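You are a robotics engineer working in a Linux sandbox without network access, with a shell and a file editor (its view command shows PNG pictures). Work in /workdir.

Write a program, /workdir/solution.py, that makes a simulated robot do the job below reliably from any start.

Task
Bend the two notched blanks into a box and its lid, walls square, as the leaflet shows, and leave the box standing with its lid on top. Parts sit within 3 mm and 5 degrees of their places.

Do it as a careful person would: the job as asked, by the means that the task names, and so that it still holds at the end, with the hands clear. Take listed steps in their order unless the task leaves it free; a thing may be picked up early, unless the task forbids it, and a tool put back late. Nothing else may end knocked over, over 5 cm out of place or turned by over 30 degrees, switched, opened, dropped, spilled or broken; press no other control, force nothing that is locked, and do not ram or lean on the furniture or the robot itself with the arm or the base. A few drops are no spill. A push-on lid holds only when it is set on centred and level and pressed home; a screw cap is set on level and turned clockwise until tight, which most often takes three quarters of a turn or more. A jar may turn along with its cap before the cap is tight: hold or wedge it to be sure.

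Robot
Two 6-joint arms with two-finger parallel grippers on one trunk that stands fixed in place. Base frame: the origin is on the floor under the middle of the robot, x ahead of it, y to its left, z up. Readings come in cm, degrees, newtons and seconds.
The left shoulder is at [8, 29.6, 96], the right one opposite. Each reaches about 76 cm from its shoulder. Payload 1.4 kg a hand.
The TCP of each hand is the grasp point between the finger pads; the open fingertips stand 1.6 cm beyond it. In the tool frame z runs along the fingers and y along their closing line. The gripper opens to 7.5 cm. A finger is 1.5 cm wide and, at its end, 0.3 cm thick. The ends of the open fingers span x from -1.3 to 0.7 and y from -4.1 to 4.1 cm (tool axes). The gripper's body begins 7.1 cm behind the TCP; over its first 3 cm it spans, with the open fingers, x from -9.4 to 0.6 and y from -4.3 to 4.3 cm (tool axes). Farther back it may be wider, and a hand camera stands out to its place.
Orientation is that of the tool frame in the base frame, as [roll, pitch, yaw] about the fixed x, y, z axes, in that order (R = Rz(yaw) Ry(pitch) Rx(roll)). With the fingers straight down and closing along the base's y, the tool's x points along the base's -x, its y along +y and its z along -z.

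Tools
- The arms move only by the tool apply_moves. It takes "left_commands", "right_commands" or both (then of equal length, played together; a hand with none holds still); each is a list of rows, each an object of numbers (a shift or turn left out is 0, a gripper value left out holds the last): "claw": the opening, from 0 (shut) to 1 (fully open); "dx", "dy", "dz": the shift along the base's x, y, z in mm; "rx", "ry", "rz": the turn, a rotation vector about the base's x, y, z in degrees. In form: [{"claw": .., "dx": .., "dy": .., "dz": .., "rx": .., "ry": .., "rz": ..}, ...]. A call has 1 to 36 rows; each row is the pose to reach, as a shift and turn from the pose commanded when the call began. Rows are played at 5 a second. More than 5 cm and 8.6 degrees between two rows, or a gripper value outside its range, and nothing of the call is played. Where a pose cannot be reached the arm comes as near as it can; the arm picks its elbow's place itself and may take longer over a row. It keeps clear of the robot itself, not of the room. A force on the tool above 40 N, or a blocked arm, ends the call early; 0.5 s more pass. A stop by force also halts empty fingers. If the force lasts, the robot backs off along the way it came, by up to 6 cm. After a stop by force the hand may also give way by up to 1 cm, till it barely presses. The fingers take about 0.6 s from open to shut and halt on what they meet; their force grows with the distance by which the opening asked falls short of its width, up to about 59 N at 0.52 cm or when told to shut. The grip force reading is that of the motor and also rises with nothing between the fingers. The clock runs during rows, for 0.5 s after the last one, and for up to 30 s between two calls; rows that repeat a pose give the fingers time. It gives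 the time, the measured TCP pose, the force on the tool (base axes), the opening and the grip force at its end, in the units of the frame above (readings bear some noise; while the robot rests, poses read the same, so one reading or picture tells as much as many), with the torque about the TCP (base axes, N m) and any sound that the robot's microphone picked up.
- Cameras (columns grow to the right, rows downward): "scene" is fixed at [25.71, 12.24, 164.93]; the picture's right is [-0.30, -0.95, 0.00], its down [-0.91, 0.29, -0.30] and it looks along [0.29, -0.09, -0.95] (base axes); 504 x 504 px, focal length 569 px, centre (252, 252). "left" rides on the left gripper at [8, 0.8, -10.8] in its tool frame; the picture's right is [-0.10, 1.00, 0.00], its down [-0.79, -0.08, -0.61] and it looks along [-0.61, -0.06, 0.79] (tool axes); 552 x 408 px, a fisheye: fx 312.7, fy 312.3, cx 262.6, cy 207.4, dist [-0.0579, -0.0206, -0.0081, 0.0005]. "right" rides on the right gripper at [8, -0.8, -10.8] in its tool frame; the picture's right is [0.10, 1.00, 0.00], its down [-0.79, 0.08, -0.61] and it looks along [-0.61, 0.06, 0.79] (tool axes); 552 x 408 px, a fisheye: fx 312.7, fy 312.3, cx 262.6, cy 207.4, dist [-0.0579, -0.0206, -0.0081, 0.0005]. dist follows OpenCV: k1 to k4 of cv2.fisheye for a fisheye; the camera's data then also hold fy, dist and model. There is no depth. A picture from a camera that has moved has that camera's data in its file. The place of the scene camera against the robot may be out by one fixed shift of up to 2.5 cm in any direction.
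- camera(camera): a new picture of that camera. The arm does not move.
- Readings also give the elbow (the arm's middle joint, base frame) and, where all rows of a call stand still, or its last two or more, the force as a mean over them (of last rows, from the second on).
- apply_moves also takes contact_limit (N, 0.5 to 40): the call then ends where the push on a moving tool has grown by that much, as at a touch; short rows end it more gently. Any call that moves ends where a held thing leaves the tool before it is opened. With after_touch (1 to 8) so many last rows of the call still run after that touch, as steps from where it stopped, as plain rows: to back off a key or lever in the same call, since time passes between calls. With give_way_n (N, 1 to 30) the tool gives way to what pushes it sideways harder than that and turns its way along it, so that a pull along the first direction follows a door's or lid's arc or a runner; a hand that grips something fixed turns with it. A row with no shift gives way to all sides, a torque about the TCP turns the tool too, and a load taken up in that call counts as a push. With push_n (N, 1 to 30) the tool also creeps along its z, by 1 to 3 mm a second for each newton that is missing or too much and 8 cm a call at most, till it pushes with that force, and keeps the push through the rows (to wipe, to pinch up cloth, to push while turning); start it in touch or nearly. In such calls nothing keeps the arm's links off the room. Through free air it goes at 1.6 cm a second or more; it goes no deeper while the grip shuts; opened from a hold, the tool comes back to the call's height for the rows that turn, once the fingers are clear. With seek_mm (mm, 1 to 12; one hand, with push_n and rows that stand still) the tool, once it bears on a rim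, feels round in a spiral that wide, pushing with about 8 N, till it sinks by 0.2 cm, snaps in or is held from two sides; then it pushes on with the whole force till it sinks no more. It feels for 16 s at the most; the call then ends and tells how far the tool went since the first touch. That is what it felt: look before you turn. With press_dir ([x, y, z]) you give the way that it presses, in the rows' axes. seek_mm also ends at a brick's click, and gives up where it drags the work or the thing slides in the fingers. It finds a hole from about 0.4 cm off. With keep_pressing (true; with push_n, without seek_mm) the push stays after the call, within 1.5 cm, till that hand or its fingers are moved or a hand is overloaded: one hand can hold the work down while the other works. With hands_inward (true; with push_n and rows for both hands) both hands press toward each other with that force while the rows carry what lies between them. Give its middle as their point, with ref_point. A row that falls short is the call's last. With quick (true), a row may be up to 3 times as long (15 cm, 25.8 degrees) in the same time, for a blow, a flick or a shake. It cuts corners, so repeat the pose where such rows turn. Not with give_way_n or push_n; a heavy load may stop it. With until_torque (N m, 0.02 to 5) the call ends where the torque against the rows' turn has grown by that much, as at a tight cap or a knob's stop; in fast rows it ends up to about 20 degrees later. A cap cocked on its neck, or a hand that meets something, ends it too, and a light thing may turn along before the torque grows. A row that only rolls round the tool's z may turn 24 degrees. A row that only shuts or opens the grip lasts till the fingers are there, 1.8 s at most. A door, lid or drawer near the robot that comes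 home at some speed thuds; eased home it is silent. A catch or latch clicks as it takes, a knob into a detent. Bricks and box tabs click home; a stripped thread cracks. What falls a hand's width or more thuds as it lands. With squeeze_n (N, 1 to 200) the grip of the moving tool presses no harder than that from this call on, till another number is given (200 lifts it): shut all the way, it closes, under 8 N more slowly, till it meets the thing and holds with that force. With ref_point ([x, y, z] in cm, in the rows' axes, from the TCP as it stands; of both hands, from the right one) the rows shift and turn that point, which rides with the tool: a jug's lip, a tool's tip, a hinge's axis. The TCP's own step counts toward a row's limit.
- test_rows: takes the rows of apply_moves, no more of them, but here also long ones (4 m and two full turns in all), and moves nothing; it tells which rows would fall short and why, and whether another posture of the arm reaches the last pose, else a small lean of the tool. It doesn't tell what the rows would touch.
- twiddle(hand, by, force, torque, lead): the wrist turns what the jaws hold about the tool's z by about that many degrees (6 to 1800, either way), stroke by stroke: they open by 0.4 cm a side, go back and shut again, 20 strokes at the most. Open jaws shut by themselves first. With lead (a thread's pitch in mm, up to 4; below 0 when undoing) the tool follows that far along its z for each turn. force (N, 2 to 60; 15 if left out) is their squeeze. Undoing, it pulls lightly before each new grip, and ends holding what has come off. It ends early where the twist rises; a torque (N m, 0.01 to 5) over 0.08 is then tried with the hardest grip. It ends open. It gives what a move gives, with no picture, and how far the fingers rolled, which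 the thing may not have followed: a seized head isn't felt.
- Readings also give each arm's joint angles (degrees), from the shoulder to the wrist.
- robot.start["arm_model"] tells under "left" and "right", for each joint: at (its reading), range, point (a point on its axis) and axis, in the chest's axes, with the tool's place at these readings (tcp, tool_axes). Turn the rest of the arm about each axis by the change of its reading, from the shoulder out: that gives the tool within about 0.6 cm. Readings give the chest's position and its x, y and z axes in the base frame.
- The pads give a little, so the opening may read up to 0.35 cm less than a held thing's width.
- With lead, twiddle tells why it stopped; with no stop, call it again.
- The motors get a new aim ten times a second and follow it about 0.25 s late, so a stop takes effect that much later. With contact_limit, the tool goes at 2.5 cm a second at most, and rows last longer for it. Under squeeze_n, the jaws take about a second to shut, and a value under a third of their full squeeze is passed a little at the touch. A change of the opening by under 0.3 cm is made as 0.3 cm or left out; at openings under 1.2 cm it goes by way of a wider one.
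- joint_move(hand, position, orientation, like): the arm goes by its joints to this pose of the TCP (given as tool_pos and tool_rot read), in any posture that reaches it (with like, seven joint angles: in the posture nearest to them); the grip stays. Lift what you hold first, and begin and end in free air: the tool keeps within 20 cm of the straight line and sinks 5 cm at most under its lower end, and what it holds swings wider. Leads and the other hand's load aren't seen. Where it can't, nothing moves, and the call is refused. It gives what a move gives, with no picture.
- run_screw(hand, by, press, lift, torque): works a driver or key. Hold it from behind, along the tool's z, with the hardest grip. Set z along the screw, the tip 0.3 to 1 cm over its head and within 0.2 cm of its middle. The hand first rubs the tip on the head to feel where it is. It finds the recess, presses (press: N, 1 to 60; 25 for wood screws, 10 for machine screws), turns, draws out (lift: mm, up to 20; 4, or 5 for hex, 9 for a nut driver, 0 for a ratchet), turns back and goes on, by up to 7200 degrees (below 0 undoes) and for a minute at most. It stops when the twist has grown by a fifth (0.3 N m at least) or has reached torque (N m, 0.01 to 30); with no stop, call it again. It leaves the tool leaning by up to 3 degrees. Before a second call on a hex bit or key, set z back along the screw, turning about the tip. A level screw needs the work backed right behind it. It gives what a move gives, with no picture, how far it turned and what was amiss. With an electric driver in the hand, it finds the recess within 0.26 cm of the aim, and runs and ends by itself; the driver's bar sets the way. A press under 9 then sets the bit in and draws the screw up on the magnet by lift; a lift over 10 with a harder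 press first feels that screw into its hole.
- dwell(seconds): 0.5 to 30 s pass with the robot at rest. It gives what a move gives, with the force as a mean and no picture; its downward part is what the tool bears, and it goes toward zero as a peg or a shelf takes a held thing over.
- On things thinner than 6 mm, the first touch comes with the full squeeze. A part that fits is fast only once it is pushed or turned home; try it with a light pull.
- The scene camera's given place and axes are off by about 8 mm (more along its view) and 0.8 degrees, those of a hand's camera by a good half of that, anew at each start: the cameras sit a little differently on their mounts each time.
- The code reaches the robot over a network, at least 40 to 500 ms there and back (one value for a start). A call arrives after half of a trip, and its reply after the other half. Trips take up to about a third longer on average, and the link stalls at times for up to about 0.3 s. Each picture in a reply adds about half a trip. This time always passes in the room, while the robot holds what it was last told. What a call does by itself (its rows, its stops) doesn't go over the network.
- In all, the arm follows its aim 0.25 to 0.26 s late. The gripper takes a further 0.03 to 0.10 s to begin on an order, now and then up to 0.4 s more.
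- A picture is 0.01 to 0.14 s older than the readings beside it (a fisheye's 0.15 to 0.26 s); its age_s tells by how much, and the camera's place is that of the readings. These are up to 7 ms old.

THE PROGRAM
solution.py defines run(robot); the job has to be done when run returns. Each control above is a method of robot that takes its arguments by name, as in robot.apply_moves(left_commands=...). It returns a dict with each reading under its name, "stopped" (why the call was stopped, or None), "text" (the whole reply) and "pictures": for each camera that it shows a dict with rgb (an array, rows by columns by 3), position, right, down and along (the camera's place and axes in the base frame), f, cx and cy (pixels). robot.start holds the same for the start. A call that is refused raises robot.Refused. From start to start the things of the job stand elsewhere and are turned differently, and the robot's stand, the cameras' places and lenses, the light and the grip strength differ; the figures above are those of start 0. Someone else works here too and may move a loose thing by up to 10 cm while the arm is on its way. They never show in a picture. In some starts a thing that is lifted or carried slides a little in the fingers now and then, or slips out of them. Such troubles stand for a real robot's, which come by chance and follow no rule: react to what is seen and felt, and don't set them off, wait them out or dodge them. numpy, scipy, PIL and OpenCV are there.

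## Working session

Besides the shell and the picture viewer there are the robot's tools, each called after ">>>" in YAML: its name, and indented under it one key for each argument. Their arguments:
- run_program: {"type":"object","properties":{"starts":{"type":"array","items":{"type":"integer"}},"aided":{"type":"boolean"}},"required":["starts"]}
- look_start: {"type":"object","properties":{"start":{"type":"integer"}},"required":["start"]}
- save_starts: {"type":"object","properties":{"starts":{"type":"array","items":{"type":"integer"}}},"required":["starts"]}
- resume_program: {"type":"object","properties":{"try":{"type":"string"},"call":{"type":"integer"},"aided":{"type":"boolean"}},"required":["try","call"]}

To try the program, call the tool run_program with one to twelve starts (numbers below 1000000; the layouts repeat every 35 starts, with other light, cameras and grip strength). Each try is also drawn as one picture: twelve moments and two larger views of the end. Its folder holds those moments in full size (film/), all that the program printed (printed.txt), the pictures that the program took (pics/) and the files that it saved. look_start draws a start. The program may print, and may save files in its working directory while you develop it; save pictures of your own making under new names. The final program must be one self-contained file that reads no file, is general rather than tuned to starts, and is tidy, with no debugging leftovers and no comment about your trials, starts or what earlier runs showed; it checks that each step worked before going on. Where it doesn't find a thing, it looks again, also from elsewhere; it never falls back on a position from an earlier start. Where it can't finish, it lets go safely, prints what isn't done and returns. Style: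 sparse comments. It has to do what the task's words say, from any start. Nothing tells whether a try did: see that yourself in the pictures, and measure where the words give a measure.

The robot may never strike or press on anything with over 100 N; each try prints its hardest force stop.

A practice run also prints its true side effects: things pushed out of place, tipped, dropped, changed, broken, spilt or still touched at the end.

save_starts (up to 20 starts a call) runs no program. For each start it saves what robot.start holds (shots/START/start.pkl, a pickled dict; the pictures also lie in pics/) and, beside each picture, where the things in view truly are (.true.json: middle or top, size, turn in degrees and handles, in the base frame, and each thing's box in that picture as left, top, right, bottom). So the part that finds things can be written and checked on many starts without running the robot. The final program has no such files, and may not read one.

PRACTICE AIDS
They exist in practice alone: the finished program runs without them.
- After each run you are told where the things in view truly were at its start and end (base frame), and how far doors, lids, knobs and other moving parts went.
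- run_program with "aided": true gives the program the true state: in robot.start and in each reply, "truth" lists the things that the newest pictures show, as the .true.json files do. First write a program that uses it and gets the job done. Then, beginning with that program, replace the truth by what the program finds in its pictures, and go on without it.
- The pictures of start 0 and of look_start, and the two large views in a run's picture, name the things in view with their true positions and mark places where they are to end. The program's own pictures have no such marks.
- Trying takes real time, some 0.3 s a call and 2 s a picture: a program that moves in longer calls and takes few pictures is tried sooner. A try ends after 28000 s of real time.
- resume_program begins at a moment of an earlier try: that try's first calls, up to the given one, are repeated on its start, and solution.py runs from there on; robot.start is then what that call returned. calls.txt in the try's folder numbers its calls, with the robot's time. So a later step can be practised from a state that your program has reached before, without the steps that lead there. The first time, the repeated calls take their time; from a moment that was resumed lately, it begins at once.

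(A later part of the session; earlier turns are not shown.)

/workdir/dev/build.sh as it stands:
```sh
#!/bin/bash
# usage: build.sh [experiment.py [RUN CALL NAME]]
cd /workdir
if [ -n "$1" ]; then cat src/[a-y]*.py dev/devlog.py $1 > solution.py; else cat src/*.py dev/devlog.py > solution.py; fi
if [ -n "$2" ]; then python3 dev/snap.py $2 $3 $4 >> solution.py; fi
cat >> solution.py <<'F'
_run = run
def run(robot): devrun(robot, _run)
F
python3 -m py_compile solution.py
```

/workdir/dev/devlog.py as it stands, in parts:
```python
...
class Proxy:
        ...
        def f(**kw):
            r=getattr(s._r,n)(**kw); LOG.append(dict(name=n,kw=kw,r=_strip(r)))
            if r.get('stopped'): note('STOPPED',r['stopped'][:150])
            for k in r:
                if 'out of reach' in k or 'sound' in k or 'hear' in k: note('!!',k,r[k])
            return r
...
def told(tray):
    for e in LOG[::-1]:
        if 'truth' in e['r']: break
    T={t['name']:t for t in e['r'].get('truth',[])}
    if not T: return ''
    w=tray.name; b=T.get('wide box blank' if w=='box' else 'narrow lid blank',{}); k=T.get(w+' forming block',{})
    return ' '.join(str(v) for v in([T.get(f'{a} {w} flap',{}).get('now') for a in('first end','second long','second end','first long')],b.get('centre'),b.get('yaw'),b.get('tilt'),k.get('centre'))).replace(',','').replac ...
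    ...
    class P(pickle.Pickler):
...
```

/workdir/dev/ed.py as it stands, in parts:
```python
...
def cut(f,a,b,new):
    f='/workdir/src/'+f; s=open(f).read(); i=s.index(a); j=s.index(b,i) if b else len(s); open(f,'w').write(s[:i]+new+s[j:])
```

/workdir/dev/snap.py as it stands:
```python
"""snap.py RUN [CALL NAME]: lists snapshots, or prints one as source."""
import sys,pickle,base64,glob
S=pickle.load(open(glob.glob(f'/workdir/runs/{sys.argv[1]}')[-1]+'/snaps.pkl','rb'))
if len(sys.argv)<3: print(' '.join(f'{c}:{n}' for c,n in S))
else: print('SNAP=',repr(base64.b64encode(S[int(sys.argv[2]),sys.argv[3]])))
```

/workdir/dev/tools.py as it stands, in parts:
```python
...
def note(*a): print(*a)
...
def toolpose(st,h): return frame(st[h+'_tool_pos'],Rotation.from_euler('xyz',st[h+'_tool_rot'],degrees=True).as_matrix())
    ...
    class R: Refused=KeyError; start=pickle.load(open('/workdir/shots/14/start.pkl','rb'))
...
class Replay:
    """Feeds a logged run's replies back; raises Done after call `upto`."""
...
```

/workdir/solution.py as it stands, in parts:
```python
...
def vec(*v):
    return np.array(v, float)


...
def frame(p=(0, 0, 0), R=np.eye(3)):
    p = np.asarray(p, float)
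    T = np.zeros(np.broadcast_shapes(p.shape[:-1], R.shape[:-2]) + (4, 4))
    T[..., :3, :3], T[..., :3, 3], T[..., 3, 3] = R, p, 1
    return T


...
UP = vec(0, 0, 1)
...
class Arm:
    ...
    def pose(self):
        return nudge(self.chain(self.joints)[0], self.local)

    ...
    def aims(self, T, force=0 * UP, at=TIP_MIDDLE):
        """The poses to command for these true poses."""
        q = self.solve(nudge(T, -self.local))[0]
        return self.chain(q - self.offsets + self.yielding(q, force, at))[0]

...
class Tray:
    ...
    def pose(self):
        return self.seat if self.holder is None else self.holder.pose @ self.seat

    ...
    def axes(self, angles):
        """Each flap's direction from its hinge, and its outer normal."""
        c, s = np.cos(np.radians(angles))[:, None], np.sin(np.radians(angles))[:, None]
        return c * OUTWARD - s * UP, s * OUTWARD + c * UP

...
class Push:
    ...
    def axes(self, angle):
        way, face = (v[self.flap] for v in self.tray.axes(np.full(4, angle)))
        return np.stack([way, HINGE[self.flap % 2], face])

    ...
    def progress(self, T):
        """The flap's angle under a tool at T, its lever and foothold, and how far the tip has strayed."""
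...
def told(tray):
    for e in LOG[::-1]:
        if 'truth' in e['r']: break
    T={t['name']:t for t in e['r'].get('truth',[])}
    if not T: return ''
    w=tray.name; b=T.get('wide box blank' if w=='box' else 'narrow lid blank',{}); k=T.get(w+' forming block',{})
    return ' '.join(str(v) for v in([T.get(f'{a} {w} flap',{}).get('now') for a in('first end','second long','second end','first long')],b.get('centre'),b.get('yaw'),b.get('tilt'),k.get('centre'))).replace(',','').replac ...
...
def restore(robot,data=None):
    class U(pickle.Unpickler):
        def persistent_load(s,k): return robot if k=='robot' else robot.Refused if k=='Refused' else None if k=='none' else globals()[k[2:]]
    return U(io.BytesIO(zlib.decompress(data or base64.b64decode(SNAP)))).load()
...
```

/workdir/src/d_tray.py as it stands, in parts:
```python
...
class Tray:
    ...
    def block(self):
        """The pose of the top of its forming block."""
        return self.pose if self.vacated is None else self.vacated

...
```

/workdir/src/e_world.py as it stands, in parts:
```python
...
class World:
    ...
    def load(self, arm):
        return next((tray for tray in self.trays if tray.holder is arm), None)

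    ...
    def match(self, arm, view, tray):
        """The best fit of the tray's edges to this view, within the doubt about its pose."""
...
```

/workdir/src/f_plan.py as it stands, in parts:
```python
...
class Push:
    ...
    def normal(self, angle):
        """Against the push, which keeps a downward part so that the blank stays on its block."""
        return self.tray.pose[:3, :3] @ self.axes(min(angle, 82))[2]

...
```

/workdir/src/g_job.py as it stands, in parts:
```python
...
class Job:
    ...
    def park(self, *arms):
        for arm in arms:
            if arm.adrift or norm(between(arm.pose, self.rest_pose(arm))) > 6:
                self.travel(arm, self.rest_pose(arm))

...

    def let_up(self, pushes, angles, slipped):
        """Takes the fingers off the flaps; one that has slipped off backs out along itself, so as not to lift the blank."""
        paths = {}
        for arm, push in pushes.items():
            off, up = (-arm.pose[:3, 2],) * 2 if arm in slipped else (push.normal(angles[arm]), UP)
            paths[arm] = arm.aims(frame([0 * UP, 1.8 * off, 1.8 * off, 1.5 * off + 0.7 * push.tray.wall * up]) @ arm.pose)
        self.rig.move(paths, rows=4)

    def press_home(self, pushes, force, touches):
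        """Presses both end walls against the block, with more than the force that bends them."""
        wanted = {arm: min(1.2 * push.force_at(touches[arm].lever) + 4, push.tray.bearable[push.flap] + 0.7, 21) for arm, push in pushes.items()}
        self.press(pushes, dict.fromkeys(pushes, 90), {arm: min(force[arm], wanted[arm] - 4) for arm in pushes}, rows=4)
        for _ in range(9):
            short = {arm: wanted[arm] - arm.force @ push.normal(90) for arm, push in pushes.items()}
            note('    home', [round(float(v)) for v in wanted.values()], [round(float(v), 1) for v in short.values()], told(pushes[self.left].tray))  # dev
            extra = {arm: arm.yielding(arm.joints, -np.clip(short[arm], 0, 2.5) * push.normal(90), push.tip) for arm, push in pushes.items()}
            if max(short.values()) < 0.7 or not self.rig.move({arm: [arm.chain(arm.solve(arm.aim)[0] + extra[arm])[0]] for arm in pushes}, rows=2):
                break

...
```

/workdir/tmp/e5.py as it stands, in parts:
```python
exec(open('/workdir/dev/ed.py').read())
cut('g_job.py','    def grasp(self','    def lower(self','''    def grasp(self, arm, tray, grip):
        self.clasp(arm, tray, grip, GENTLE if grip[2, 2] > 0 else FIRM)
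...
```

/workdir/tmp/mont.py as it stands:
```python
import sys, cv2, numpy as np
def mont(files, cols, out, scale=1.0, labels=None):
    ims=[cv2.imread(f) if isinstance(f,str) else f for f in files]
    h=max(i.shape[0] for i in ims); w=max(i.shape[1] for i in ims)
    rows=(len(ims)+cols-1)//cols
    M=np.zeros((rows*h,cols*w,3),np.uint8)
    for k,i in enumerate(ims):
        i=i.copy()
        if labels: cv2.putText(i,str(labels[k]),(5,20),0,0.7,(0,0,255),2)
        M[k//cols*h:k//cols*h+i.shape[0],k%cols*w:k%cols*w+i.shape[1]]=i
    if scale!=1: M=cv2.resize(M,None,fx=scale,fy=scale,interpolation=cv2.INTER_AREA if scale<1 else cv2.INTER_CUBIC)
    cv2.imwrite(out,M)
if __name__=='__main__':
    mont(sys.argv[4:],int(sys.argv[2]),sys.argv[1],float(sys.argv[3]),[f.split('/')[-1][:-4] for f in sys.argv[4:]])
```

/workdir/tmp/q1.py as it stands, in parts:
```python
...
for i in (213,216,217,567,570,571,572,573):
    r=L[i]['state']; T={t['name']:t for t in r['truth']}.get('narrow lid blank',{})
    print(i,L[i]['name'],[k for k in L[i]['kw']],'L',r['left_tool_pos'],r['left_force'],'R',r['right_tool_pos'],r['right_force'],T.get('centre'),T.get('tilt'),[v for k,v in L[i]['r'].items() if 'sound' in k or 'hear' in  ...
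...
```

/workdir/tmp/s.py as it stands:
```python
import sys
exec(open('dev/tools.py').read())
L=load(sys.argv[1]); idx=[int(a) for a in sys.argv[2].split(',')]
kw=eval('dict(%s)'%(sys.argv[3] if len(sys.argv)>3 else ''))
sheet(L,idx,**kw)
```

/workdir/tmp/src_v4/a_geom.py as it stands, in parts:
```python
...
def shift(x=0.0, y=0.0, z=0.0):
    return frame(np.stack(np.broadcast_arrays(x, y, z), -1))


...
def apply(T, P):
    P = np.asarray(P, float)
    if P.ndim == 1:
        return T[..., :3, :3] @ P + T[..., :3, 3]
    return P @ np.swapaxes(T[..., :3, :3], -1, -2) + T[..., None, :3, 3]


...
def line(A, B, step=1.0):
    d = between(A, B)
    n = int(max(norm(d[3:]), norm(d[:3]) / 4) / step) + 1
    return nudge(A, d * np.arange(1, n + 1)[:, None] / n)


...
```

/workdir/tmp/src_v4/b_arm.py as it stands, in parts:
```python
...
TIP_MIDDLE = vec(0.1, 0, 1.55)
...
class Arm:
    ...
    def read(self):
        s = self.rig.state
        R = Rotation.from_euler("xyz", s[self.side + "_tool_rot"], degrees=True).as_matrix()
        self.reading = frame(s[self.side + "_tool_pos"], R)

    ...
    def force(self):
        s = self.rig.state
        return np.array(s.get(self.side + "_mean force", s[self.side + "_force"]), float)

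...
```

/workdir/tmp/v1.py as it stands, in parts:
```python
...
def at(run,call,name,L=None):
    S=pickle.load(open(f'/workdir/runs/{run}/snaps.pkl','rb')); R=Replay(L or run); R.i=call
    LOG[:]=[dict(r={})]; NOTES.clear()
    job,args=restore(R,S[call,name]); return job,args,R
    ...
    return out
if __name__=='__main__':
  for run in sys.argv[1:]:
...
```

```bash
cd /workdir; cat > tmp/pen.py <<'E'
import sys,re
exec(open('/workdir/tmp/v1.py').read().split("if __name__")[0])
rows=[]
for run in sys.argv[1:]:
    L=load(run); S=list(pickle.load(open(f'/workdir/runs/{run}/snaps.pkl','rb')))
    notes=open(f'/workdir/runs/{run}/notes.txt').read().split('\n')
    for (c,n),(c2,_) in zip(S,S[1:]):
        if n!='stroke': continue
        job,(tray,pushes),R=at(run,c,n,L)
        end=next((int(re.match(r'\[(\d+)',s)[1]) for s in notes if ' bent ' in s and int(re.match(r'\[(\d+)',s)[1])>c),None)
        if end is None: continue
        out={'l':[],'r':[]}
        for s in notes:
            m=re.match(r'\[(\d+)\]\s+([lr]) at (\S+) r (\S+) hold (\S+) .* F \[(.*?)\]',s)
            if m and c<int(m[1])<=end:
                i=int(m[1]); arm=job.left if m[2]=='l' else job.right; p=pushes[arm]
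                T={t['name']:t for t in L[i]['state'].get('truth',[])}
                a=T.get(f"{('first end','second long','second end','first long')[p.flap]} {tray.name} flap",{}).get('now')
                if a is None: continue
                nt=toolpose(L[i]['state'],arm.side)[:3,:3].T@p.normal(a)
                out[m[2]].append((float(m[6].split()[2]),10*np.radians(float(m[3])-a)*float(m[4]),a,*nt))
        T={t['name']:t for t in L[end]['state'].get('truth',[])}; b=T.get('narrow lid blank' if tray.name=='lid' else 'wide box blank'); k=T.get(tray.name+' forming block')
        off=np.round(np.subtract(b['centre'],k['centre'])-(0,0,tray.block_height/2),1).tolist() if b and k else None
        for h,o in out.items():
            if o:
                o=np.array(o); j=o[-3:,1].argmax()+max(len(o)-3,0)
                print(run[:3],run[9:],c,tray.name,'L' if list(pushes.values())[0].flap%2 else 'E',h,'Fmax %.0f pen0 %.1f pen %.1f at F %.0f a %.0f'%(o[:,0].max(),o[0,1],o[j,1],o[j,0],o[j,2]),'n',np.round(o[j,3:],1).tolist(),off if h=='r' else '')
E
python3 tmp/pen.py 037_start8 037_start9 037_start3 037_start6 044_start5 044_start4 044_start10 044_start12 044_start17 044_start18 2>&1 | grep -v " box " | sed 's/, /,/g' | awk '!($2==5 && $3>260 && $3<500)'
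```

```text
037 8 184 lid L l Fmax 33 pen0 -0.8 pen 0.4 at F 33 a 56 n [-0.2,0.4,-0.9] 
037 8 184 lid L r Fmax 29 pen0 1.2 pen 5.2 at F 27 a 38 n [-0.2,-0.0,-1.0] [0.0,0.0,0.0]
037 8 323 lid L l Fmax 23 pen0 0.6 pen 0.0 at F 20 a 66 n [-0.3,0.5,-0.8] 
037 8 323 lid L r Fmax 29 pen0 -0.1 pen -0.3 at F 29 a 43 n [-0.2,-0.2,-0.9] [-0.1,0.1,0.0]
037 8 393 lid E l Fmax 19 pen0 -1.3 pen -0.4 at F 9 a 70 n [-0.3,0.7,-0.6] 
037 8 393 lid E r Fmax 18 pen0 0.9 pen 1.2 at F 18 a 90 n [-0.1,-0.6,-0.8] [0.1,0.0,0.1]
037 9 177 lid L l Fmax 29 pen0 0.2 pen 0.8 at F 28 a 51 n [-0.1,0.2,-1.0] 
037 9 177 lid L r Fmax 31 pen0 1.1 pen -0.1 at F 31 a 63 n [-0.6,-0.4,-0.7] [0.0,0.1,0.0]
037 9 267 lid E l Fmax 16 pen0 0.2 pen -0.7 at F 12 a 65 n [-0.5,0.6,-0.7] 
037 9 267 lid E r Fmax 17 pen0 -1.3 pen -0.6 at F 12 a 60 n [-0.1,-0.4,-0.9] [0.0,0.0,0.1]
037 3 188 lid L l Fmax 25 pen0 0.6 pen 1.8 at F 25 a 27 n [-0.3,-0.2,-0.9] 
037 3 188 lid L r Fmax 23 pen0 1.5 pen 4.3 at F 23 a 16 n [-0.1,0.1,-1.0] [0.0,0.0,0.0]
037 3 223 lid L l Fmax 24 pen0 -0.1 pen 16.8 at F 10 a 35 n [-0.3,-0.0,-0.9] 
037 3 223 lid L r Fmax 24 pen0 3.1 pen 7.9 at F 24 a 20 n [-0.1,0.0,-1.0] [0.0,-0.1,0.0]
037 3 254 lid L l Fmax 31 pen0 2.6 pen 0.8 at F 31 a 42 n [-0.3,0.1,-0.9] 
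037 3 254 lid L r Fmax 30 pen0 2.4 pen 1.9 at F 28 a 58 n [-0.1,-0.2,-1.0] [0.0,-0.1,0.0]
037 3 324 lid E l Fmax 18 pen0 -0.1 pen 1.9 at F 11 a 74 n [0.1,0.7,-0.7] 
037 3 324 lid E r Fmax 16 pen0 0.5 pen 0.1 at F 15 a 69 n [-0.1,-0.5,-0.9] [0.0,0.0,0.1]
037 6 181 lid L l Fmax 33 pen0 0.6 pen -0.3 at F 31 a 64 n [-0.6,0.4,-0.7] 
037 6 181 lid L r Fmax 32 pen0 0.9 pen 3.7 at F 31 a 46 n [-0.1,-0.0,-1.0] [0.0,0.0,0.0]
037 6 289 lid E l Fmax 16 pen0 -0.3 pen 0.2 at F 11 a 68 n [-0.4,0.5,-0.7] 
037 6 289 lid E r Fmax 16 pen0 -0.6 pen -0.1 at F 16 a 92 n [-0.5,-0.5,-0.7] [0.0,0.0,0.0]
044 5 179 lid L l Fmax 29 pen0 0.1 pen -2.0 at F 26 a 72 n [-0.1,0.7,-0.7] 
044 5 179 lid L r Fmax 29 pen0 0.8 pen 1.7 at F 27 a 52 n [-0.3,0.0,-1.0] [-1.9,1.5,1.6]
044 5 259 lid E l Fmax 18 pen0 0.6 pen 0.9 at F 16 a 1 n [-0.2,-0.3,-0.9] 
044 5 259 lid E r Fmax 12 pen0 0.5 pen 0.8 at F 10 a 17 n [-0.1,-0.3,-1.0] [-0.1,-1.3,0.1]
044 5 519 lid E l Fmax 20 pen0 -0.2 pen -0.5 at F 20 a 91 n [-0.4,0.7,-0.6] 
044 5 519 lid E r Fmax 21 pen0 -0.0 pen 2.5 at F 13 a 73 n [0.1,-0.6,-0.8] [-0.1,0.0,1.8]
044 4 222 lid L l Fmax 33 pen0 0.5 pen -2.3 at F 31 a 58 n [-0.1,0.6,-0.8] 
044 4 222 lid L r Fmax 28 pen0 0.1 pen 6.0 at F 25 a 47 n [-0.2,-0.1,-1.0] [-1.3,1.5,1.7]
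044 4 352 lid E l Fmax 16 pen0 -0.9 pen -0.6 at F 16 a 90 n [-0.5,0.6,-0.6] 
044 4 352 lid E r Fmax 18 pen0 -0.2 pen 0.8 at F 9 a 74 n [-0.1,-0.7,-0.7] [0.1,0.0,0.3]
044 10 174 lid L l Fmax 29 pen0 -0.5 pen 0.2 at F 29 a 53 n [-0.2,0.4,-0.9] 
044 10 174 lid L r Fmax 28 pen0 0.4 pen 1.6 at F 25 a 57 n [0.0,-0.4,-0.9] None
044 10 257 lid E l Fmax 17 pen0 -0.1 pen -0.3 at F 16 a 80 n [-0.1,0.5,-0.8] 
044 10 257 lid E r Fmax 16 pen0 -0.2 pen 0.7 at F 12 a 67 n [-0.2,-0.4,-0.9] [-0.1,0.0,0.0]
044 12 180 lid L l Fmax 31 pen0 1.6 pen 0.0 at F 31 a 52 n [-0.3,0.4,-0.8] 
044 12 180 lid L r Fmax 34 pen0 1.6 pen -0.9 at F 32 a 66 n [-0.0,-0.5,-0.9] [0.0,0.1,0.0]
044 12 278 lid E l Fmax 16 pen0 -0.2 pen -0.6 at F 9 a 91 n [-0.9,-0.1,-0.4] 
044 12 278 lid E r Fmax 17 pen0 -1.3 pen 8.5 at F 16 a 65 n [-0.3,-0.2,-0.9] [0.0,0.0,0.1]
044 17 187 lid L l Fmax 34 pen0 -0.9 pen -2.1 at F 33 a 52 n [-0.1,0.1,-1.0] 
044 17 187 lid L r Fmax 30 pen0 1.3 pen -0.8 at F 28 a 58 n [-0.0,-0.4,-0.9] [0.0,-0.1,0.0]
044 17 258 lid L l Fmax 32 pen0 -0.3 pen -1.4 at F 32 a 54 n [-0.2,0.3,-0.9] 
044 17 258 lid L r Fmax 33 pen0 -0.4 pen 0.1 at F 23 a 66 n [-0.4,-0.5,-0.8] [0.0,-0.1,0.0]
044 17 325 lid E l Fmax 0 pen0 -2.0 pen -2.0 at F 0 a 0 n [-0.4,-0.2,-0.9] 
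044 17 325 lid E r Fmax 9 pen0 -1.3 pen -1.3 at F 9 a 0 n [-0.1,0.3,-0.9] [0.0,-0.1,0.3]
044 17 352 lid E l Fmax 22 pen0 1.2 pen 3.8 at F 22 a 90 n [0.1,-0.5,-0.8] 
044 17 352 lid E r Fmax 17 pen0 -0.6 pen 0.8 at F 13 a 66 n [-0.3,-0.4,-0.9] [0.0,-0.1,0.2]
044 18 170 lid L l Fmax 31 pen0 0.5 pen -0.6 at F 29 a 49 n [-0.5,0.5,-0.7] 
044 18 170 lid L r Fmax 33 pen0 0.5 pen -1.0 at F 33 a 67 n [-0.1,-0.2,-1.0] [0.1,0.1,0.0]
044 18 258 lid E l Fmax 17 pen0 -0.8 pen -0.7 at F 12 a 90 n [-0.4,0.6,-0.7] 
044 18 258 lid E r Fmax 17 pen0 -0.5 pen 0.6 at F 14 a 75 n [-0.4,-0.5,-0.8] [0.0,0.1,0.1]
044 18 335 lid E l Fmax 17 pen0 -1.5 pen -1.4 at F 17 a 93 n [0.0,0.8,-0.6] 
044 18 335 lid E r Fmax 18 pen0 -0.1 pen -0.1 at F 6 a 75 n [-0.3,-0.6,-0.7] [0.0,0.1,0.1]
```

```bash
cd /workdir; python3 - <<'E'
s=open('tmp/pen.py').read()
s=s.replace("                o=np.array(o); j=","                rows.append((run,c,tray.name,list(pushes.values())[0].flap%2,h,np.array(o)))\n                o=np.array(o); j=")
s+="\npickle.dump(rows,open('/workdir/tmp/pen.pkl','wb'))\n"
open('tmp/pen.py','w').write(s)
E
python3 tmp/pen.py 037_start8 037_start9 037_start3 037_start6 044_start5 044_start4 044_start10 044_start12 044_start17 044_start18 > /dev/null 2>&1
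cat > tmp/pen2.py <<'E'
import pickle,numpy as np,cv2
rows=pickle.load(open('/workdir/tmp/pen.pkl','rb'))
im=np.full((520,1560,3),255,'u1')
for k,(name,long,fmin) in enumerate((('lid',1,21),('lid',0,10),('box',1,10))):
    o0=(k*520+330,500)
    for g in np.arange(0,1,.2):
        cv2.line(im,(o0[0]-320,int(o0[1]-g*500)),(o0[0]+150,int(o0[1]-g*500)),(220,220,220))
    for g in np.arange(-.6,.3,.2): cv2.line(im,(int(o0[0]+g*500),0),(int(o0[0]+g*500),500),(220,220,220) if abs(g)>.01 else (0,0,0))
    for run,c,n,l,h,o in rows:
        if n==name and l==long:
            o=o[o[:,0]>=fmin]; P=[(int(o0[0]+r[3]*500),int(o0[1]-abs(r[4])*500)) for r in o]
            for a,b in zip(P,P[1:]): cv2.line(im,a,b,(180,180,180))
            for r,p in zip(o,P): cv2.circle(im,p,max(int((r[0]-fmin)/2.5),0)+2,(0,160,0) if r[1]<1 else (0,200,230) if r[1]<2 else (0,0,255) if r[1]<4 else (120,0,120),-1)
cv2.imwrite('/workdir/tmp/m.png',im)
E
python3 tmp/pen2.py
```

```text
(no output)
```

View /workdir/tmp/m.png

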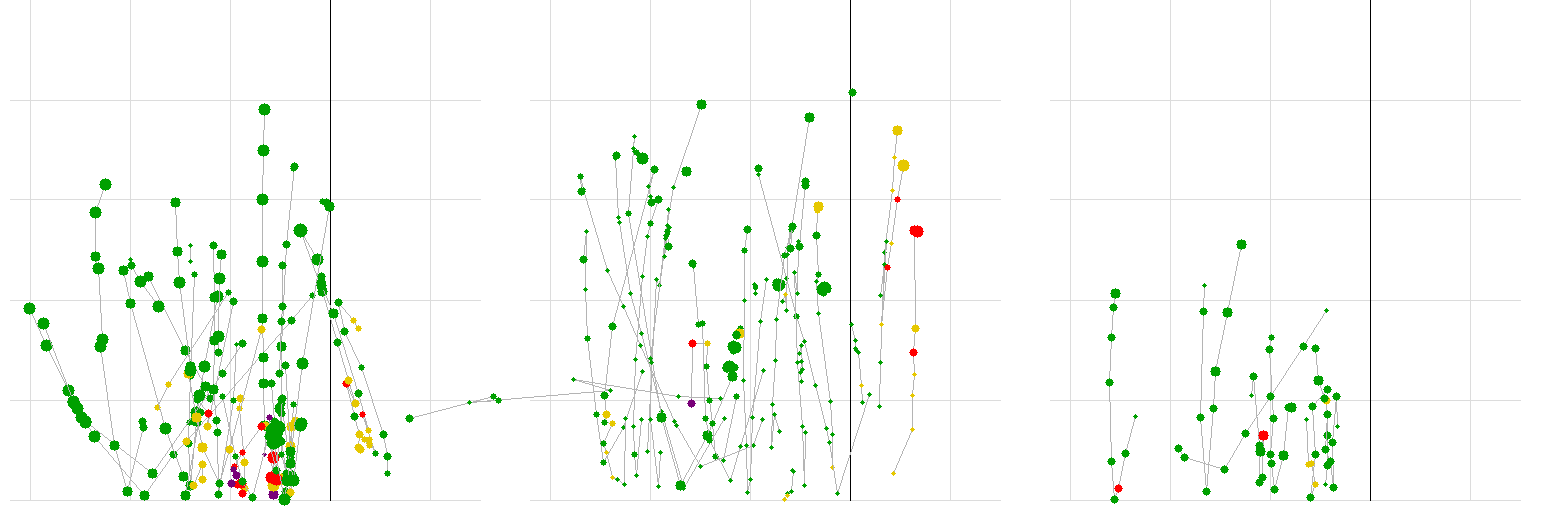

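```bash
cd /workdir; cat > dev/mid.py <<'E'
"""mid.py RUN CALL NAME FUNC: replays from a snapshot with that run's own code, and adds a snapshot at the entry of FUNC."""
import sys
exec(open('/workdir/dev/tools.py').read())
run,call,name,func=sys.argv[1],int(sys.argv[2]),sys.argv[3],sys.argv[4]
d=f'/workdir/runs/{run}'; G={'__name__':'sol'}; exec(compile(open(d+'/solution.py').read(),'sol','exec'),G)
S=pickle.load(open(d+'/snaps.pkl','rb')); R=Replay(run); R.i=call; G['LOG'][:]=[dict(r={})]
job,args=G['restore'](R,S[call,name])
def stop(self,*a):
    S[R.i,func]=G['_dump']((self,a),R); print(R.i,func); raise Done
setattr(G['Job'],func,stop)
try: getattr(job,name)(*args)
except Done: pickle.dump(S,open(d+'/snaps.pkl','wb'))
E
python3 dev/mid.py 044_start5 179 stroke let_up; python3 dev/mid.py 044_start5 519 stroke let_up;  python3 dev/mid.py 044_start4 222 stroke let_up
cat > tmp/e1.py <<'E'
exec(open('/workdir/dev/ed.py').read())
cut('g_job.py',"    def let_up(","    def press_home",'''    def let_up(self, pushes, angles, slipped):
        """Takes the fingers off the flaps by way of the rims, as a tip that has dug in would lift the blank.
        One that has slipped off backs out along itself."""
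        paths = {}
        for arm, push in pushes.items():
            way, _, off = push.axes(min(angles[arm], 90)) @ push.tray.pose[:3, :3].T
            past = way * np.clip(push.progress(arm.pose).hold + 0.5, 0.5, 1.3)
            steps = [0 * UP, past + 0.4 * off, past + 0.4 * off, past + 1.8 * off, 2 * off + 0.7 * push.tray.wall * UP]
            paths[arm] = arm.aims(frame(-vec(0, 1.8, 1.8, 1.8, 4)[:, None] * arm.pose[:3, 2] if arm in slipped else steps) @ arm.pose)
        self.rig.move(paths, rows=3)

''')
E
python3 tmp/e1.py
cat > dev/x4.py <<'E'
def run(robot):
    job,args=restore(robot); tray=list(args[0].values())[0].tray
    move=job.rig.move
    def stepwise(paths,**k):
        for i in range(5):
            move({a:[p[i]] for a,p in paths.items()},**k); note(i,job.left.force,job.right.force,told(tray))
    job.rig.move=stepwise
    job.let_up(*args); job.rig.move=move
    job.park(*job.rig.arms); note(told(tray)); print('\n'.join(NOTES))
E
dev/build.sh dev/x4.py 044_start5 215 let_up
```

```text
215 let_up
569 let_up
264 let_up
```

>>> resume_program:
  try: "044_start5"
  call: 215
  aided: true

```text
start 5: the program ran to its end; ended at 323 s after 7 calls; force stops 0; side effects: none; picture: runs/045_start5/film.png
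truly, at the start (base frame, cm): 
truly, at the end (base frame, cm): wide box blank middle [47.4, 8.4, 80.6], turned -11.0 degrees; narrow lid blank middle [51.4, -7.0, 79.0], turned 10.0 degrees; square steel offcut middle [46.6, -54.7, 76.2], turned 174.0 degrees; second end box flap middle [40.5, 9.6, 78.7], turned to 90.2 degrees (shut 0.0, open 90.0); square steel offcut middle [46.3, -57.2, 76.1], turned 104.0 degrees; second long box flap middle [47.9, 11.0, 78.7], turned to 90.6 degrees (shut 0.0, open 90.0); square steel offcut middle [49.7, -56.1, 76.2], turned 148.0 degrees; second end lid flap middle [43.2, -8.6, 79.0], turned to 0.0 degrees (shut 0.0, open 90.0); square steel offcut middle [52.9, -54.0, 76.3], turned 160.0 degrees; square steel offcut middle [46.5, -60.4, 76.3], turned 118.0 degrees; box forming block middle [47.4, 8.3, 78.2], turned -11.0 degrees; square steel offcut middle [51.5, -58.5, 76.0], turned 111.0 degrees; square steel offcut middle [54.7, -55.8, 76.2], turned 137.0 degrees; first long lid flap middle [52.1, -10.6, 78.2], turned to 52.6 degrees (shut 0.0, open 90.0); first long box flap middle [46.9, 5.7, 78.8], turned to 91.0 degrees (shut 0.0, open 90.0); small tapping hammer middle [53.6, -27.7, 76.9], turned -170.0 degrees
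truly, parts that move: second long lid flap turns from 0 (shut) to 90 (open) degrees: 0 at the start, 0 to 71.7 on the way, 71.7 at the end; first long lid flap turns from 0 (shut) to 90 (open) degrees: 0 at the start, 0 to 52.6 on the way, 52.6 at the end; first long box flap turns from 0 (shut) to 90 (open) degrees: 91 at the start, 91 to 91 on the way, 91 at the end; second end lid flap turns from 0 (shut) to 90 (open) degrees: 0 at the start, 0 to 0 on the way, 0 at the end; first end box flap turns from 0 (shut) to 90 (open) degrees: 91 at the start, 91 to 91 on the way, 91 at the end; first end lid flap turns from 0 (shut) to 90 (open) degrees: 0 at the start, 0 to 0 on the way, 0 at the end; second long box flap turns from 0 (shut) to 90 (open) degrees: 90.6 at the start, 90.6 to 90.6 on the way, 90.6 at the end; second end box flap turns from 0 (shut) to 90 (open) degrees: 90.2 at the start, 90.2 to 90.2 on the way, 90.2 at the end
[1] 0 [ 1.15 -0.65  1.37] [-3.65 -1.65  1.67] [0.0 71.7 0.0 52.6] [51.4 -7.0 79.1] 10.0 179 [51.4 -7.1 77.5]
[2] 1 [ 3.3  -1.18  1.4 ] [-2.99  0.28  0.98] [0.0 71.7 0.0 52.6] [51.4 -7.0 79.0] 10.0 180 [51.4 -7.1 77.5]
[3] 2 [ 3.21 -1.47  1.02] [-2.59  0.35  0.78] [0.0 71.7 0.0 52.6] [51.4 -7.0 79.0] 10.0 180 [51.4 -7.1 77.5]
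[4] 3 [ 3.68 -1.71 -0.98] [-1.9   0.1  -0.38] [0.0 71.7 0.0 52.6] [51.4 -7.0 79.0] 10.0 180 [51.4 -7.1 77.5]
[5] 4 [-0.02  0.37 -1.33] [ 2.93 -0.75 -1.17] [0.0 71.7 0.0 52.6] [51.4 -7.0 79.0] 10.0 180 [51.4 -7.1 77.5]
[7] [- - 0.0 52.6] [51.4 -7.0 79.0] 10.0 180 -
```

```bash
cd /workdir; dev/build.sh dev/x4.py 044_start5 569 let_up
```

```text
(no output)
```

>>> resume_program:
  try: "044_start5"
  call: 569
  aided: true

```text
start 5: the program ran to its end; ended at 846 s after 7 calls; force stops 0; side effects: none; picture: runs/046_start5/film.png
truly, at the start (base frame, cm): 
truly, at the end (base frame, cm): wide box blank middle [47.4, 8.4, 80.6], turned -11.0 degrees; narrow lid blank middle [54.7, -13.4, 79.4], turned 65.0 degrees; second end lid flap middle [51.1, -19.7, 78.5], turned to 89.2 degrees (shut 0.0, open 90.0); square steel offcut middle [46.6, -54.7, 76.2], turned 174.0 degrees; second end box flap middle [40.5, 9.6, 78.7], turned to 90.2 degrees (shut 0.0, open 90.0); square steel offcut middle [46.3, -57.2, 76.1], turned 104.0 degrees; second long box flap middle [47.9, 11.0, 78.7], turned to 90.6 degrees (shut 0.0, open 90.0); square steel offcut middle [49.7, -56.1, 76.2], turned 148.0 degrees; square steel offcut middle [52.9, -54.0, 76.3], turned 160.0 degrees; second long lid flap middle [51.9, -12.1, 80.0], turned to 90.0 degrees (shut 0.0, open 90.0); square steel offcut middle [46.5, -60.4, 76.3], turned 118.0 degrees; box forming block middle [47.4, 8.3, 78.2], turned -11.0 degrees; square steel offcut middle [51.5, -58.5, 76.0], turned 111.0 degrees; lid forming block middle [51.2, -10.3, 77.5], turned 85.0 degrees; square steel offcut middle [54.7, -55.8, 76.2], turned 137.0 degrees; small tapping hammer middle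 [53.6, -27.7, 76.9], turned -170.0 degrees
truly, parts that move: second long lid flap turns from 0 (shut) to 90 (open) degrees: 71.6 at the start, 71.6 to 90.1 on the way, 90 at the end; first long lid flap turns from 0 (shut) to 90 (open) degrees: 52.5 at the start, 52.5 to 88.8 on the way, 88.8 at the end; second end lid flap turns from 0 (shut) to 90 (open) degrees: 0 at the start, 0 to 90.7 on the way, 89.2 at the end; first long box flap turns from 0 (shut) to 90 (open) degrees: 91 at the start, 91 to 91 on the way, 91 at the end; first end lid flap turns from 0 (shut) to 90 (open) degrees: 0 at the start, 0 to 91.7 on the way, 89.9 at the end; first end box flap turns from 0 (shut) to 90 (open) degrees: 91 at the start, 91 to 91 on the way, 91 at the end; second long box flap turns from 0 (shut) to 90 (open) degrees: 90.6 at the start, 90.6 to 90.6 on the way, 90.6 at the end; second end box flap turns from 0 (shut) to 90 (open) degrees: 90.2 at the start, 90.2 to 90.2 on the way, 90.2 at the end
[1] 0 [0.08 0.14 1.46] [ 1.78 -1.28  1.69] [90.6 90.0 90.0 88.8] [51.2 -10.3 79.1] 85.0 180 [51.2 -10.3 77.5]
[2] 1 [-1.16  4.42 10.91] [-2.67 -3.79 11.06] [90.5 90.0 90.0 88.8] [51.2 -10.3 79.0] 85.0 180 [51.2 -10.3 77.5]
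[3] 2 [-1.22  4.43 11.06] [-2.39 -3.63 10.75] [90.5 90.0 89.9 88.8] [51.2 -10.3 79.0] 85.0 180 [51.2 -10.3 77.5]
[4] 3 [ 2.59 -2.85  5.93] [-2.24  4.68  5.06] [90.4 90.0 89.8 88.8] [51.2 -10.3 79.0] 85.0 180 [51.2 -10.3 77.5]
[5] 4 [ 0.95 -6.48 -1.65] [ 1.17  6.45 -1.73] [89.9 90.0 89.8 88.8] [51.1 -10.3 81.1] 85.0 180 [51.2 -10.3 77.5]
[7] [- 90.0 89.2 -] [54.7 -13.4 79.4] 65.0 149 [51.2 -10.3 77.5]
```

```bash
cd /workdir; dev/build.sh dev/x4.py 044_start4 264 let_up
```

```text
(no output)
```

>>> resume_program:
  try: "044_start4"
  call: 264
  aided: true

```text
start 4: the program ran to its end; ended at 479 s after 7 calls; force stops 0; side effects: none; picture: runs/047_start4/film.png
truly, at the start (base frame, cm): 
truly, at the end (base frame, cm): wide box blank middle [51.0, 15.9, 80.5], turned 13.0 degrees; narrow lid blank middle [47.7, 4.1, 79.5], turned -7.0 degrees; square steel offcut middle [46.6, -49.7, 76.2], turned 174.0 degrees; square steel offcut middle [46.3, -52.2, 76.1], turned 104.0 degrees; second end box flap middle [44.3, 14.3, 78.7], turned to 90.4 degrees (shut 0.0, open 90.0); square steel offcut middle [49.8, -51.1, 76.2], turned 148.0 degrees; square steel offcut middle [46.5, -55.4, 76.3], turned 118.0 degrees; second long box flap middle [50.4, 18.5, 78.7], turned to 88.9 degrees (shut 0.0, open 90.0); square steel offcut middle [52.9, -49.0, 76.3], turned 160.0 degrees; square steel offcut middle [51.5, -53.5, 76.0], turned 111.0 degrees; square steel offcut middle [45.5, -59.6, 76.1], turned 143.0 degrees; box forming block middle [51.1, 16.0, 78.2], turned 13.0 degrees; square steel offcut middle [54.7, -50.8, 76.2], turned 137.0 degrees; square steel offcut middle [49.8, -59.1, 76.3], turned 154.0 degrees;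 first long box flap middle [51.7, 13.3, 78.8], turned to 92.8 degrees (shut 0.0, open 90.0); second end lid flap middle [39.4, 5.2, 79.0], turned to 0.0 degrees (shut 0.0, open 90.0)
truly, parts that move: first end box flap turns from 0 (shut) to 90 (open) degrees: 35 at the start, 35 to 91.1 on the way, 90.8 at the end; second end box flap turns from 0 (shut) to 90 (open) degrees: 35.2 at the start, 35.2 to 90.5 on the way, 90.4 at the end; second long lid flap turns from 0 (shut) to 90 (open) degrees: 0 at the start, 0 to 74.6 on the way, 74.6 at the end; second end lid flap turns from 0 (shut) to 90 (open) degrees: 0 at the start, 0 to 0 on the way, 0 at the end; second long box flap turns from 0 (shut) to 90 (open) degrees: 88.7 at the start, 88.7 to 88.9 on the way, 88.9 at the end; first long box flap turns from 0 (shut) to 90 (open) degrees: 92.7 at the start, 92.5 to 92.8 on the way, 92.8 at the end; first long lid flap turns from 0 (shut) to 90 (open) degrees: 0 at the start, 0 to 46.6 on the way, 46.6 at the end; first end lid flap turns from 0 (shut) to 90 (open) degrees: 0 at the start, 0 to 0 on the way, 0 at the end
[1] 0 [0.8  0.74 3.69] [-0.91 -1.87  2.3 ] [0.0 74.6 0.0 46.6] [48.8 2.7 79.0] 2.0 180 [48.8 2.6 77.5]
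[2] 1 [ 0.88 -0.05  9.95] [-0.46 -0.36  1.3 ] [0.0 74.6 0.0 46.6] [48.8 2.7 79.3] 2.0 175 [48.8 2.6 77.5]
[3] 2 [ 1.25 -0.28  8.55] [-0.36 -0.11  0.69] [0.0 74.6 0.0 46.6] [48.8 2.7 79.3] 2.0 174 [48.8 2.6 77.5]
[4] 3 [ 3.46 -1.25  0.58] [ 1.35  0.7  -1.15] [0.0 74.6 0.0 46.6] [48.3 5.0 79.4] -6.0 164 [48.8 2.6 77.5]
[5] 4 [-0.48  0.26 -1.67] [ 0.39  0.21 -1.51] [0.0 74.6 0.0 46.6] [47.0 4.8 80.8] -19.0 178 [48.8 2.6 77.5]
[7] [- - 0.0 -] [47.7 4.1 79.5] -7.0 162 -
```

```bash
cd /workdir; cat > tmp/q1.py <<'E'
exec(open('dev/tools.py').read())
for run in ('046_start5','047_start4','045_start5'):
  L=load(run)
  for i in range(0,6):
    r=L[i]['state']
    print(run,i,*[np.round(apply(toolpose(r,h),TIP_MIDDLE),2) for h in('left','right')])
E
python3 tmp/q1.py; python3 - <<'E'
s=open('/workdir/dev/x4.py').read()
s=s.replace("    job.park(","    for c in ('left','right'): robot.camera(camera=c)\n    job.park(")
open('/workdir/dev/x4.py','w').write(s)
E
dev/build.sh dev/x4.py 044_start5 569 let_up
```

```text
046_start5 0 [51.94 -4.44 78.32] [ 49.71 -16.6   77.66]
046_start5 1 [52.16 -3.64 78.06] [ 49.72 -17.3   77.46]
046_start5 2 [52.11 -3.61 77.75] [ 49.67 -17.32  77.19]
046_start5 3 [52.11 -3.61 77.75] [ 49.67 -17.32  77.19]
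046_start5 4 [52.36 -3.16 77.86] [ 49.77 -17.8   77.22]
046_start5 5 [52.33 -3.08 80.11] [ 49.65 -17.88  79.5 ]
047_start4 0 [48.68  5.45 77.58] [49.21 -0.08 77.49]
047_start4 1 [49.    6.45 77.54] [49.42 -0.63 77.48]
047_start4 2 [49.05  6.54 77.33] [49.46 -1.24 76.58]
047_start4 3 [49.06  6.54 77.33] [49.45 -1.25 76.56]
047_start4 4 [49.04  8.32 77.06] [49.54 -2.75 76.55]
047_start4 5 [48.43  8.36 79.5 ] [49.42 -2.61 79.32]
045_start5 0 [50.44 -5.22 78.21] [ 51.96 -10.01  77.8 ]
045_start5 1 [50.47 -4.35 78.16] [ 52.44 -10.61  78.  ]
045_start5 2 [49.76 -3.57 76.86] [ 52.63 -11.4   77.19]
045_start5 3 [49.76 -3.57 76.86] [ 52.63 -11.4   77.18]
045_start5 4 [49.45 -2.15 77.27] [ 52.86 -12.59  77.56]
045_start5 5 [49.53 -2.46 79.9 ] [ 52.8  -12.14  80.2 ]
```

>>> resume_program:
  try: "044_start5"
  call: 569
  aided: false

```text
start 5: the program ran to its end; ended at 847 s after 9 calls; force stops 0; side effects: none; picture: runs/048_start5/film.png
truly, at the start (base frame, cm): 
truly, at the end (base frame, cm): wide box blank middle [47.4, 8.4, 80.6], turned -11.0 degrees; narrow lid blank middle [54.8, -14.6, 79.4], turned 66.0 degrees; second end lid flap middle [51.4, -21.0, 78.5], turned to 89.7 degrees (shut 0.0, open 90.0); square steel offcut middle [46.6, -54.7, 76.2], turned 174.0 degrees; second end box flap middle [40.5, 9.6, 78.7], turned to 90.2 degrees (shut 0.0, open 90.0); square steel offcut middle [46.3, -57.2, 76.1], turned 104.0 degrees; square steel offcut middle [49.7, -56.1, 76.2], turned 148.0 degrees; second long box flap middle [47.9, 11.0, 78.7], turned to 90.6 degrees (shut 0.0, open 90.0); second long lid flap middle [52.0, -13.4, 80.0], turned to 90.0 degrees (shut 0.0, open 90.0); square steel offcut middle [52.9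, -54.0, 76.3], turned 160.0 degrees; square steel offcut middle [46.5, -60.4, 76.3], turned 118.0 degrees; box forming block middle [47.4, 8.3, 78.2], turned -11.0 degrees; square steel offcut middle [51.5, -58.5, 76.0], turned 111.0 degrees; lid forming block middle [51.2, -10.3, 77.5], turned 85.0 degrees; square steel offcut middle [54.7, -55.8, 76.2], turned 137.0 degrees; small tapping hammer middle [53.6, -27.7, 76.9], turned -170.0 degrees
truly, parts that move: first end lid flap turns from 0 (shut) to 90 (open) degrees: 91.3 at the start, 89.8 to 91.3 on the way, 89.8 at the end; second end lid flap turns from 0 (shut) to 90 (open) degrees: 90.1 at the start, 89.7 to 90.1 on the way, 89.7 at the end; second long lid flap turns from 0 (shut) to 90 (open) degrees: 90 at the start, 90 to 90 on the way, 90 at the end; first long lid flap turns from 0 (shut) to 90 (open) degrees: 88.8 at the start, 88.8 to 88.8 on the way, 88.8 at the end; first end box flap turns from 0 (shut) to 90 (open) degrees: 91 at the start, 91 to 91 on the way, 91 at the end; first long box flap turns from 0 (shut) to 90 (open) degrees: 91 at the start, 91 to 91 on the way, 91 at the end; second long box flap turns from 0 (shut) to 90 (open) degrees: 90.6 at the start, 90.6 to 90.6 on the way, 90.6 at the end; second end box flap turns from 0 (shut) to 90 (open) degrees: 90.2 at the start, 90.2 to 90.2 on the way, 90.2 at the end
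[1] 0 [-0.41  0.47  1.31] [ 0.76 -1.07  1.63] 
[2] 1 [-1.4   4.63 11.26] [-0.81 -3.87 11.03] 
[3] 2 [-1.2   4.4  10.86] [-0.67 -3.87 10.7 ] 
[4] 3 [ 2.35 -3.77  5.16] [-1.12  5.72  3.89] 
[5] 4 [ 0.39 -6.75 -1.27] [ 1.57  6.8  -1.77] 
[9]
```

```bash
cd /workdir; python3 tmp/s.py 048_start5 6,7 "k=4,cols=2,crop=(100,270,170,370)"
```

```text
(no output)
```

View /workdir/tmp/m.png

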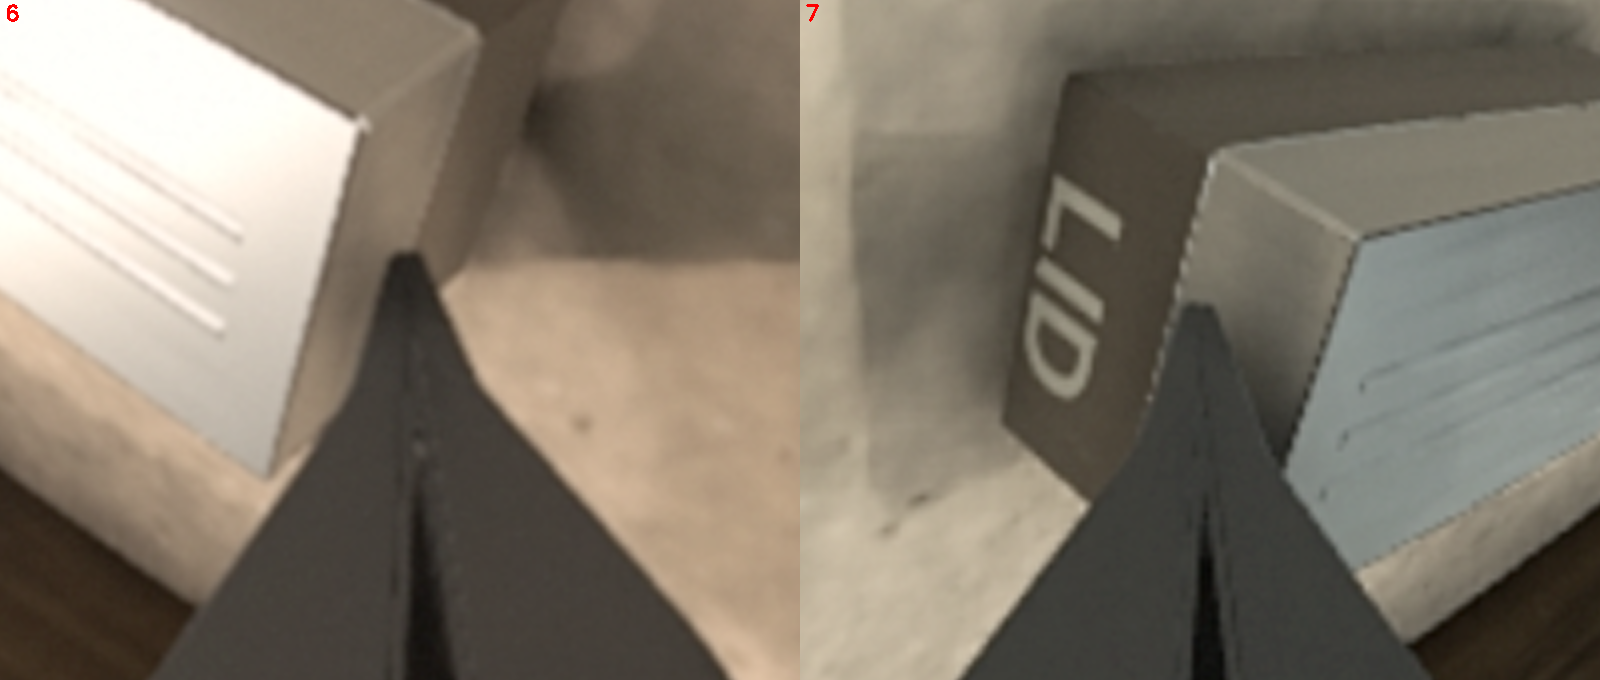

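```bash
cd /workdir; cat > dev/x5.py <<'E'
def run(robot):
    job,(pushes,angles,slipped)=restore(robot); tray=list(pushes.values())[0].tray; rig=job.rig
    P={a:a.pose for a in pushes}
    def go(name,f,**k):
        rig.move({a:[a.aims(f(a))] for a in pushes},rows=4,**k); note(name,job.left.force.round(),job.right.force.round(),job.left.gap,job.right.gap,told(tray)[:48])
    off={a:p.axes(min(angles[a],90))[2]@tray.pose[:3,:3].T for a,p in pushes.items()}
    side={a:np.sign(off[a]@P[a][:3,1]) for a in pushes}
    go('unload',lambda a:P[a])
    go('pull',lambda a:frame(1.5*off[a])@P[a])
    go('back',lambda a:P[a])
    go('open',lambda a:P[a]@shift(y=0.65*side[a]),gap=1.3)
    go('pull',lambda a:frame(1.5*off[a])@P[a]@shift(y=0.65*side[a]))
    go('pull',lambda a:frame(2.5*off[a])@P[a]@shift(y=0.65*side[a]))
    go('up',lambda a:frame(2.5*off[a]+1.5*UP)@P[a]@shift(y=0.65*side[a]))
    print('\n'.join(NOTES))
E
dev/build.sh dev/x5.py 044_start5 569 let_up
```

```text
(no output)
```

>>> resume_program:
  try: "044_start5"
  call: 569
  aided: true

```text
start 5: the program ran to its end; ended at 842 s after 7 calls; force stops 0; side effects: tin lid end a is still touched; tin lid end b is still touched; picture: runs/049_start5/film.png
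truly, at the start (base frame, cm): 
truly, at the end (base frame, cm): wide box blank middle [47.4, 8.4, 80.6], turned -11.0 degrees; narrow lid blank middle [50.9, -10.4, 81.4], turned 85.0 degrees; first end lid flap middle [51.6, -3.2, 80.3], turned to 88.0 degrees (shut 0.0, open 90.0); second end lid flap middle [50.2, -17.6, 80.2], turned to 89.6 degrees (shut 0.0, open 90.0); first long box flap middle [46.9, 5.7, 78.8], turned to 91.0 degrees (shut 0.0, open 90.0); first end box flap middle [54.3, 7.0, 78.9], turned to 91.0 degrees (shut 0.0, open 90.0); second long lid flap middle [48.0, -10.1, 80.3], turned to 90.0 degrees (shut 0.0, open 90.0); lid forming block middle [51.2, -10.3, 77.5], turned 85.0 degrees; first long lid flap middle [53.9, -10.7, 80.2], turned to 88.8 degrees (shut 0.0, open 90.0); box forming block middle [47.4, 8.3, 78.2], turned -11.0 degrees; second long box flap middle [47.9, 11.0, 78.7], turned to 90.6 degrees (shut 0.0, open 90.0); small tapping hammer middle [53.6, -27.7, 76.9], turned -170.0 degrees; timber baulk middle [78.6, -10.0, 80.5], turned 91.0 degrees; tin box leaflet middle [79.2, -2.0, 99.0], turned -89.0 degrees; lid middle [73.0, -41.7, 91.2], turned 95.0 degrees; square steel offcut middle [52.9, -54.0, 76.3], turned 160.0 degrees
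truly, parts that move: first end lid flap turns from 0 (shut) to 90 (open) degrees: 91.3 at the start, 88 to 91.3 on the way, 88 at the end; second end lid flap turns from 0 (shut) to 90 (open) degrees: 90.1 at the start, 89.6 to 90.1 on the way, 89.6 at the end; second long lid flap turns from 0 (shut) to 90 (open) degrees: 90 at the start, 90 to 90 on the way, 90 at the end; first long lid flap turns from 0 (shut) to 90 (open) degrees: 88.8 at the start, 88.8 to 88.8 on the way, 88.8 at the end; first end box flap turns from 0 (shut) to 90 (open) degrees: 91 at the start, 91 to 91 on the way, 91 at the end; first long box flap turns from 0 (shut) to 90 (open) degrees: 91 at the start, 91 to 91 on the way, 91 at the end; second long box flap turns from 0 (shut) to 90 (open) degrees: 90.6 at the start, 90.6 to 90.6 on the way, 90.6 at the end; second end box flap turns from 0 (shut) to 90 (open) degrees: 90.2 at the start, 90.2 to 90.2 on the way, 90.2 at the end
[1] unload [0. 0. 1.] [ 4. -1.  2.] 0.00 0.00 [90.6 90.0 90.0 88.8] [51.2 -10.3 79.1] 85.0 180
[2] pull [ 3. -6.  0.] [-1.  7.  0.] 0.00 0.00 [89.7 90.0 89.9 88.8] [51.2 -10.2 79.3] 85.0 179
[3] back [-3.  2.  1.] [-1. -2.  2.] 0.00 0.00 [89.7 90.0 89.9 88.8] [51.2 -10.3 79.1] 85.0 180
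[4] open [3. 0. 3.] [-0. -0.  2.] 1.32 1.30 [89.4 90.0 89.8 88.8] [51.2 -10.3 79.1] 85.0 180
[5] pull [ 4. -6. -2.] [-4.  6. -0.] 1.32 1.32 [88.6 90.0 89.8 88.8] [51.2 -10.3 79.3] 85.0 179
[6] pull [  4. -10.  -2.] [-1. 10.  0.] 1.35 1.35 [88.5 90.0 89.7 88.8] [51.2 -10.3 80.0] 85.0 179
[7] up [ 0. -9. -2.] [ 1.  9. -2.] 1.35 1.35 [88.0 90.0 89.6 88.8] [50.9 -10.4 81.4] 85.0 179
```

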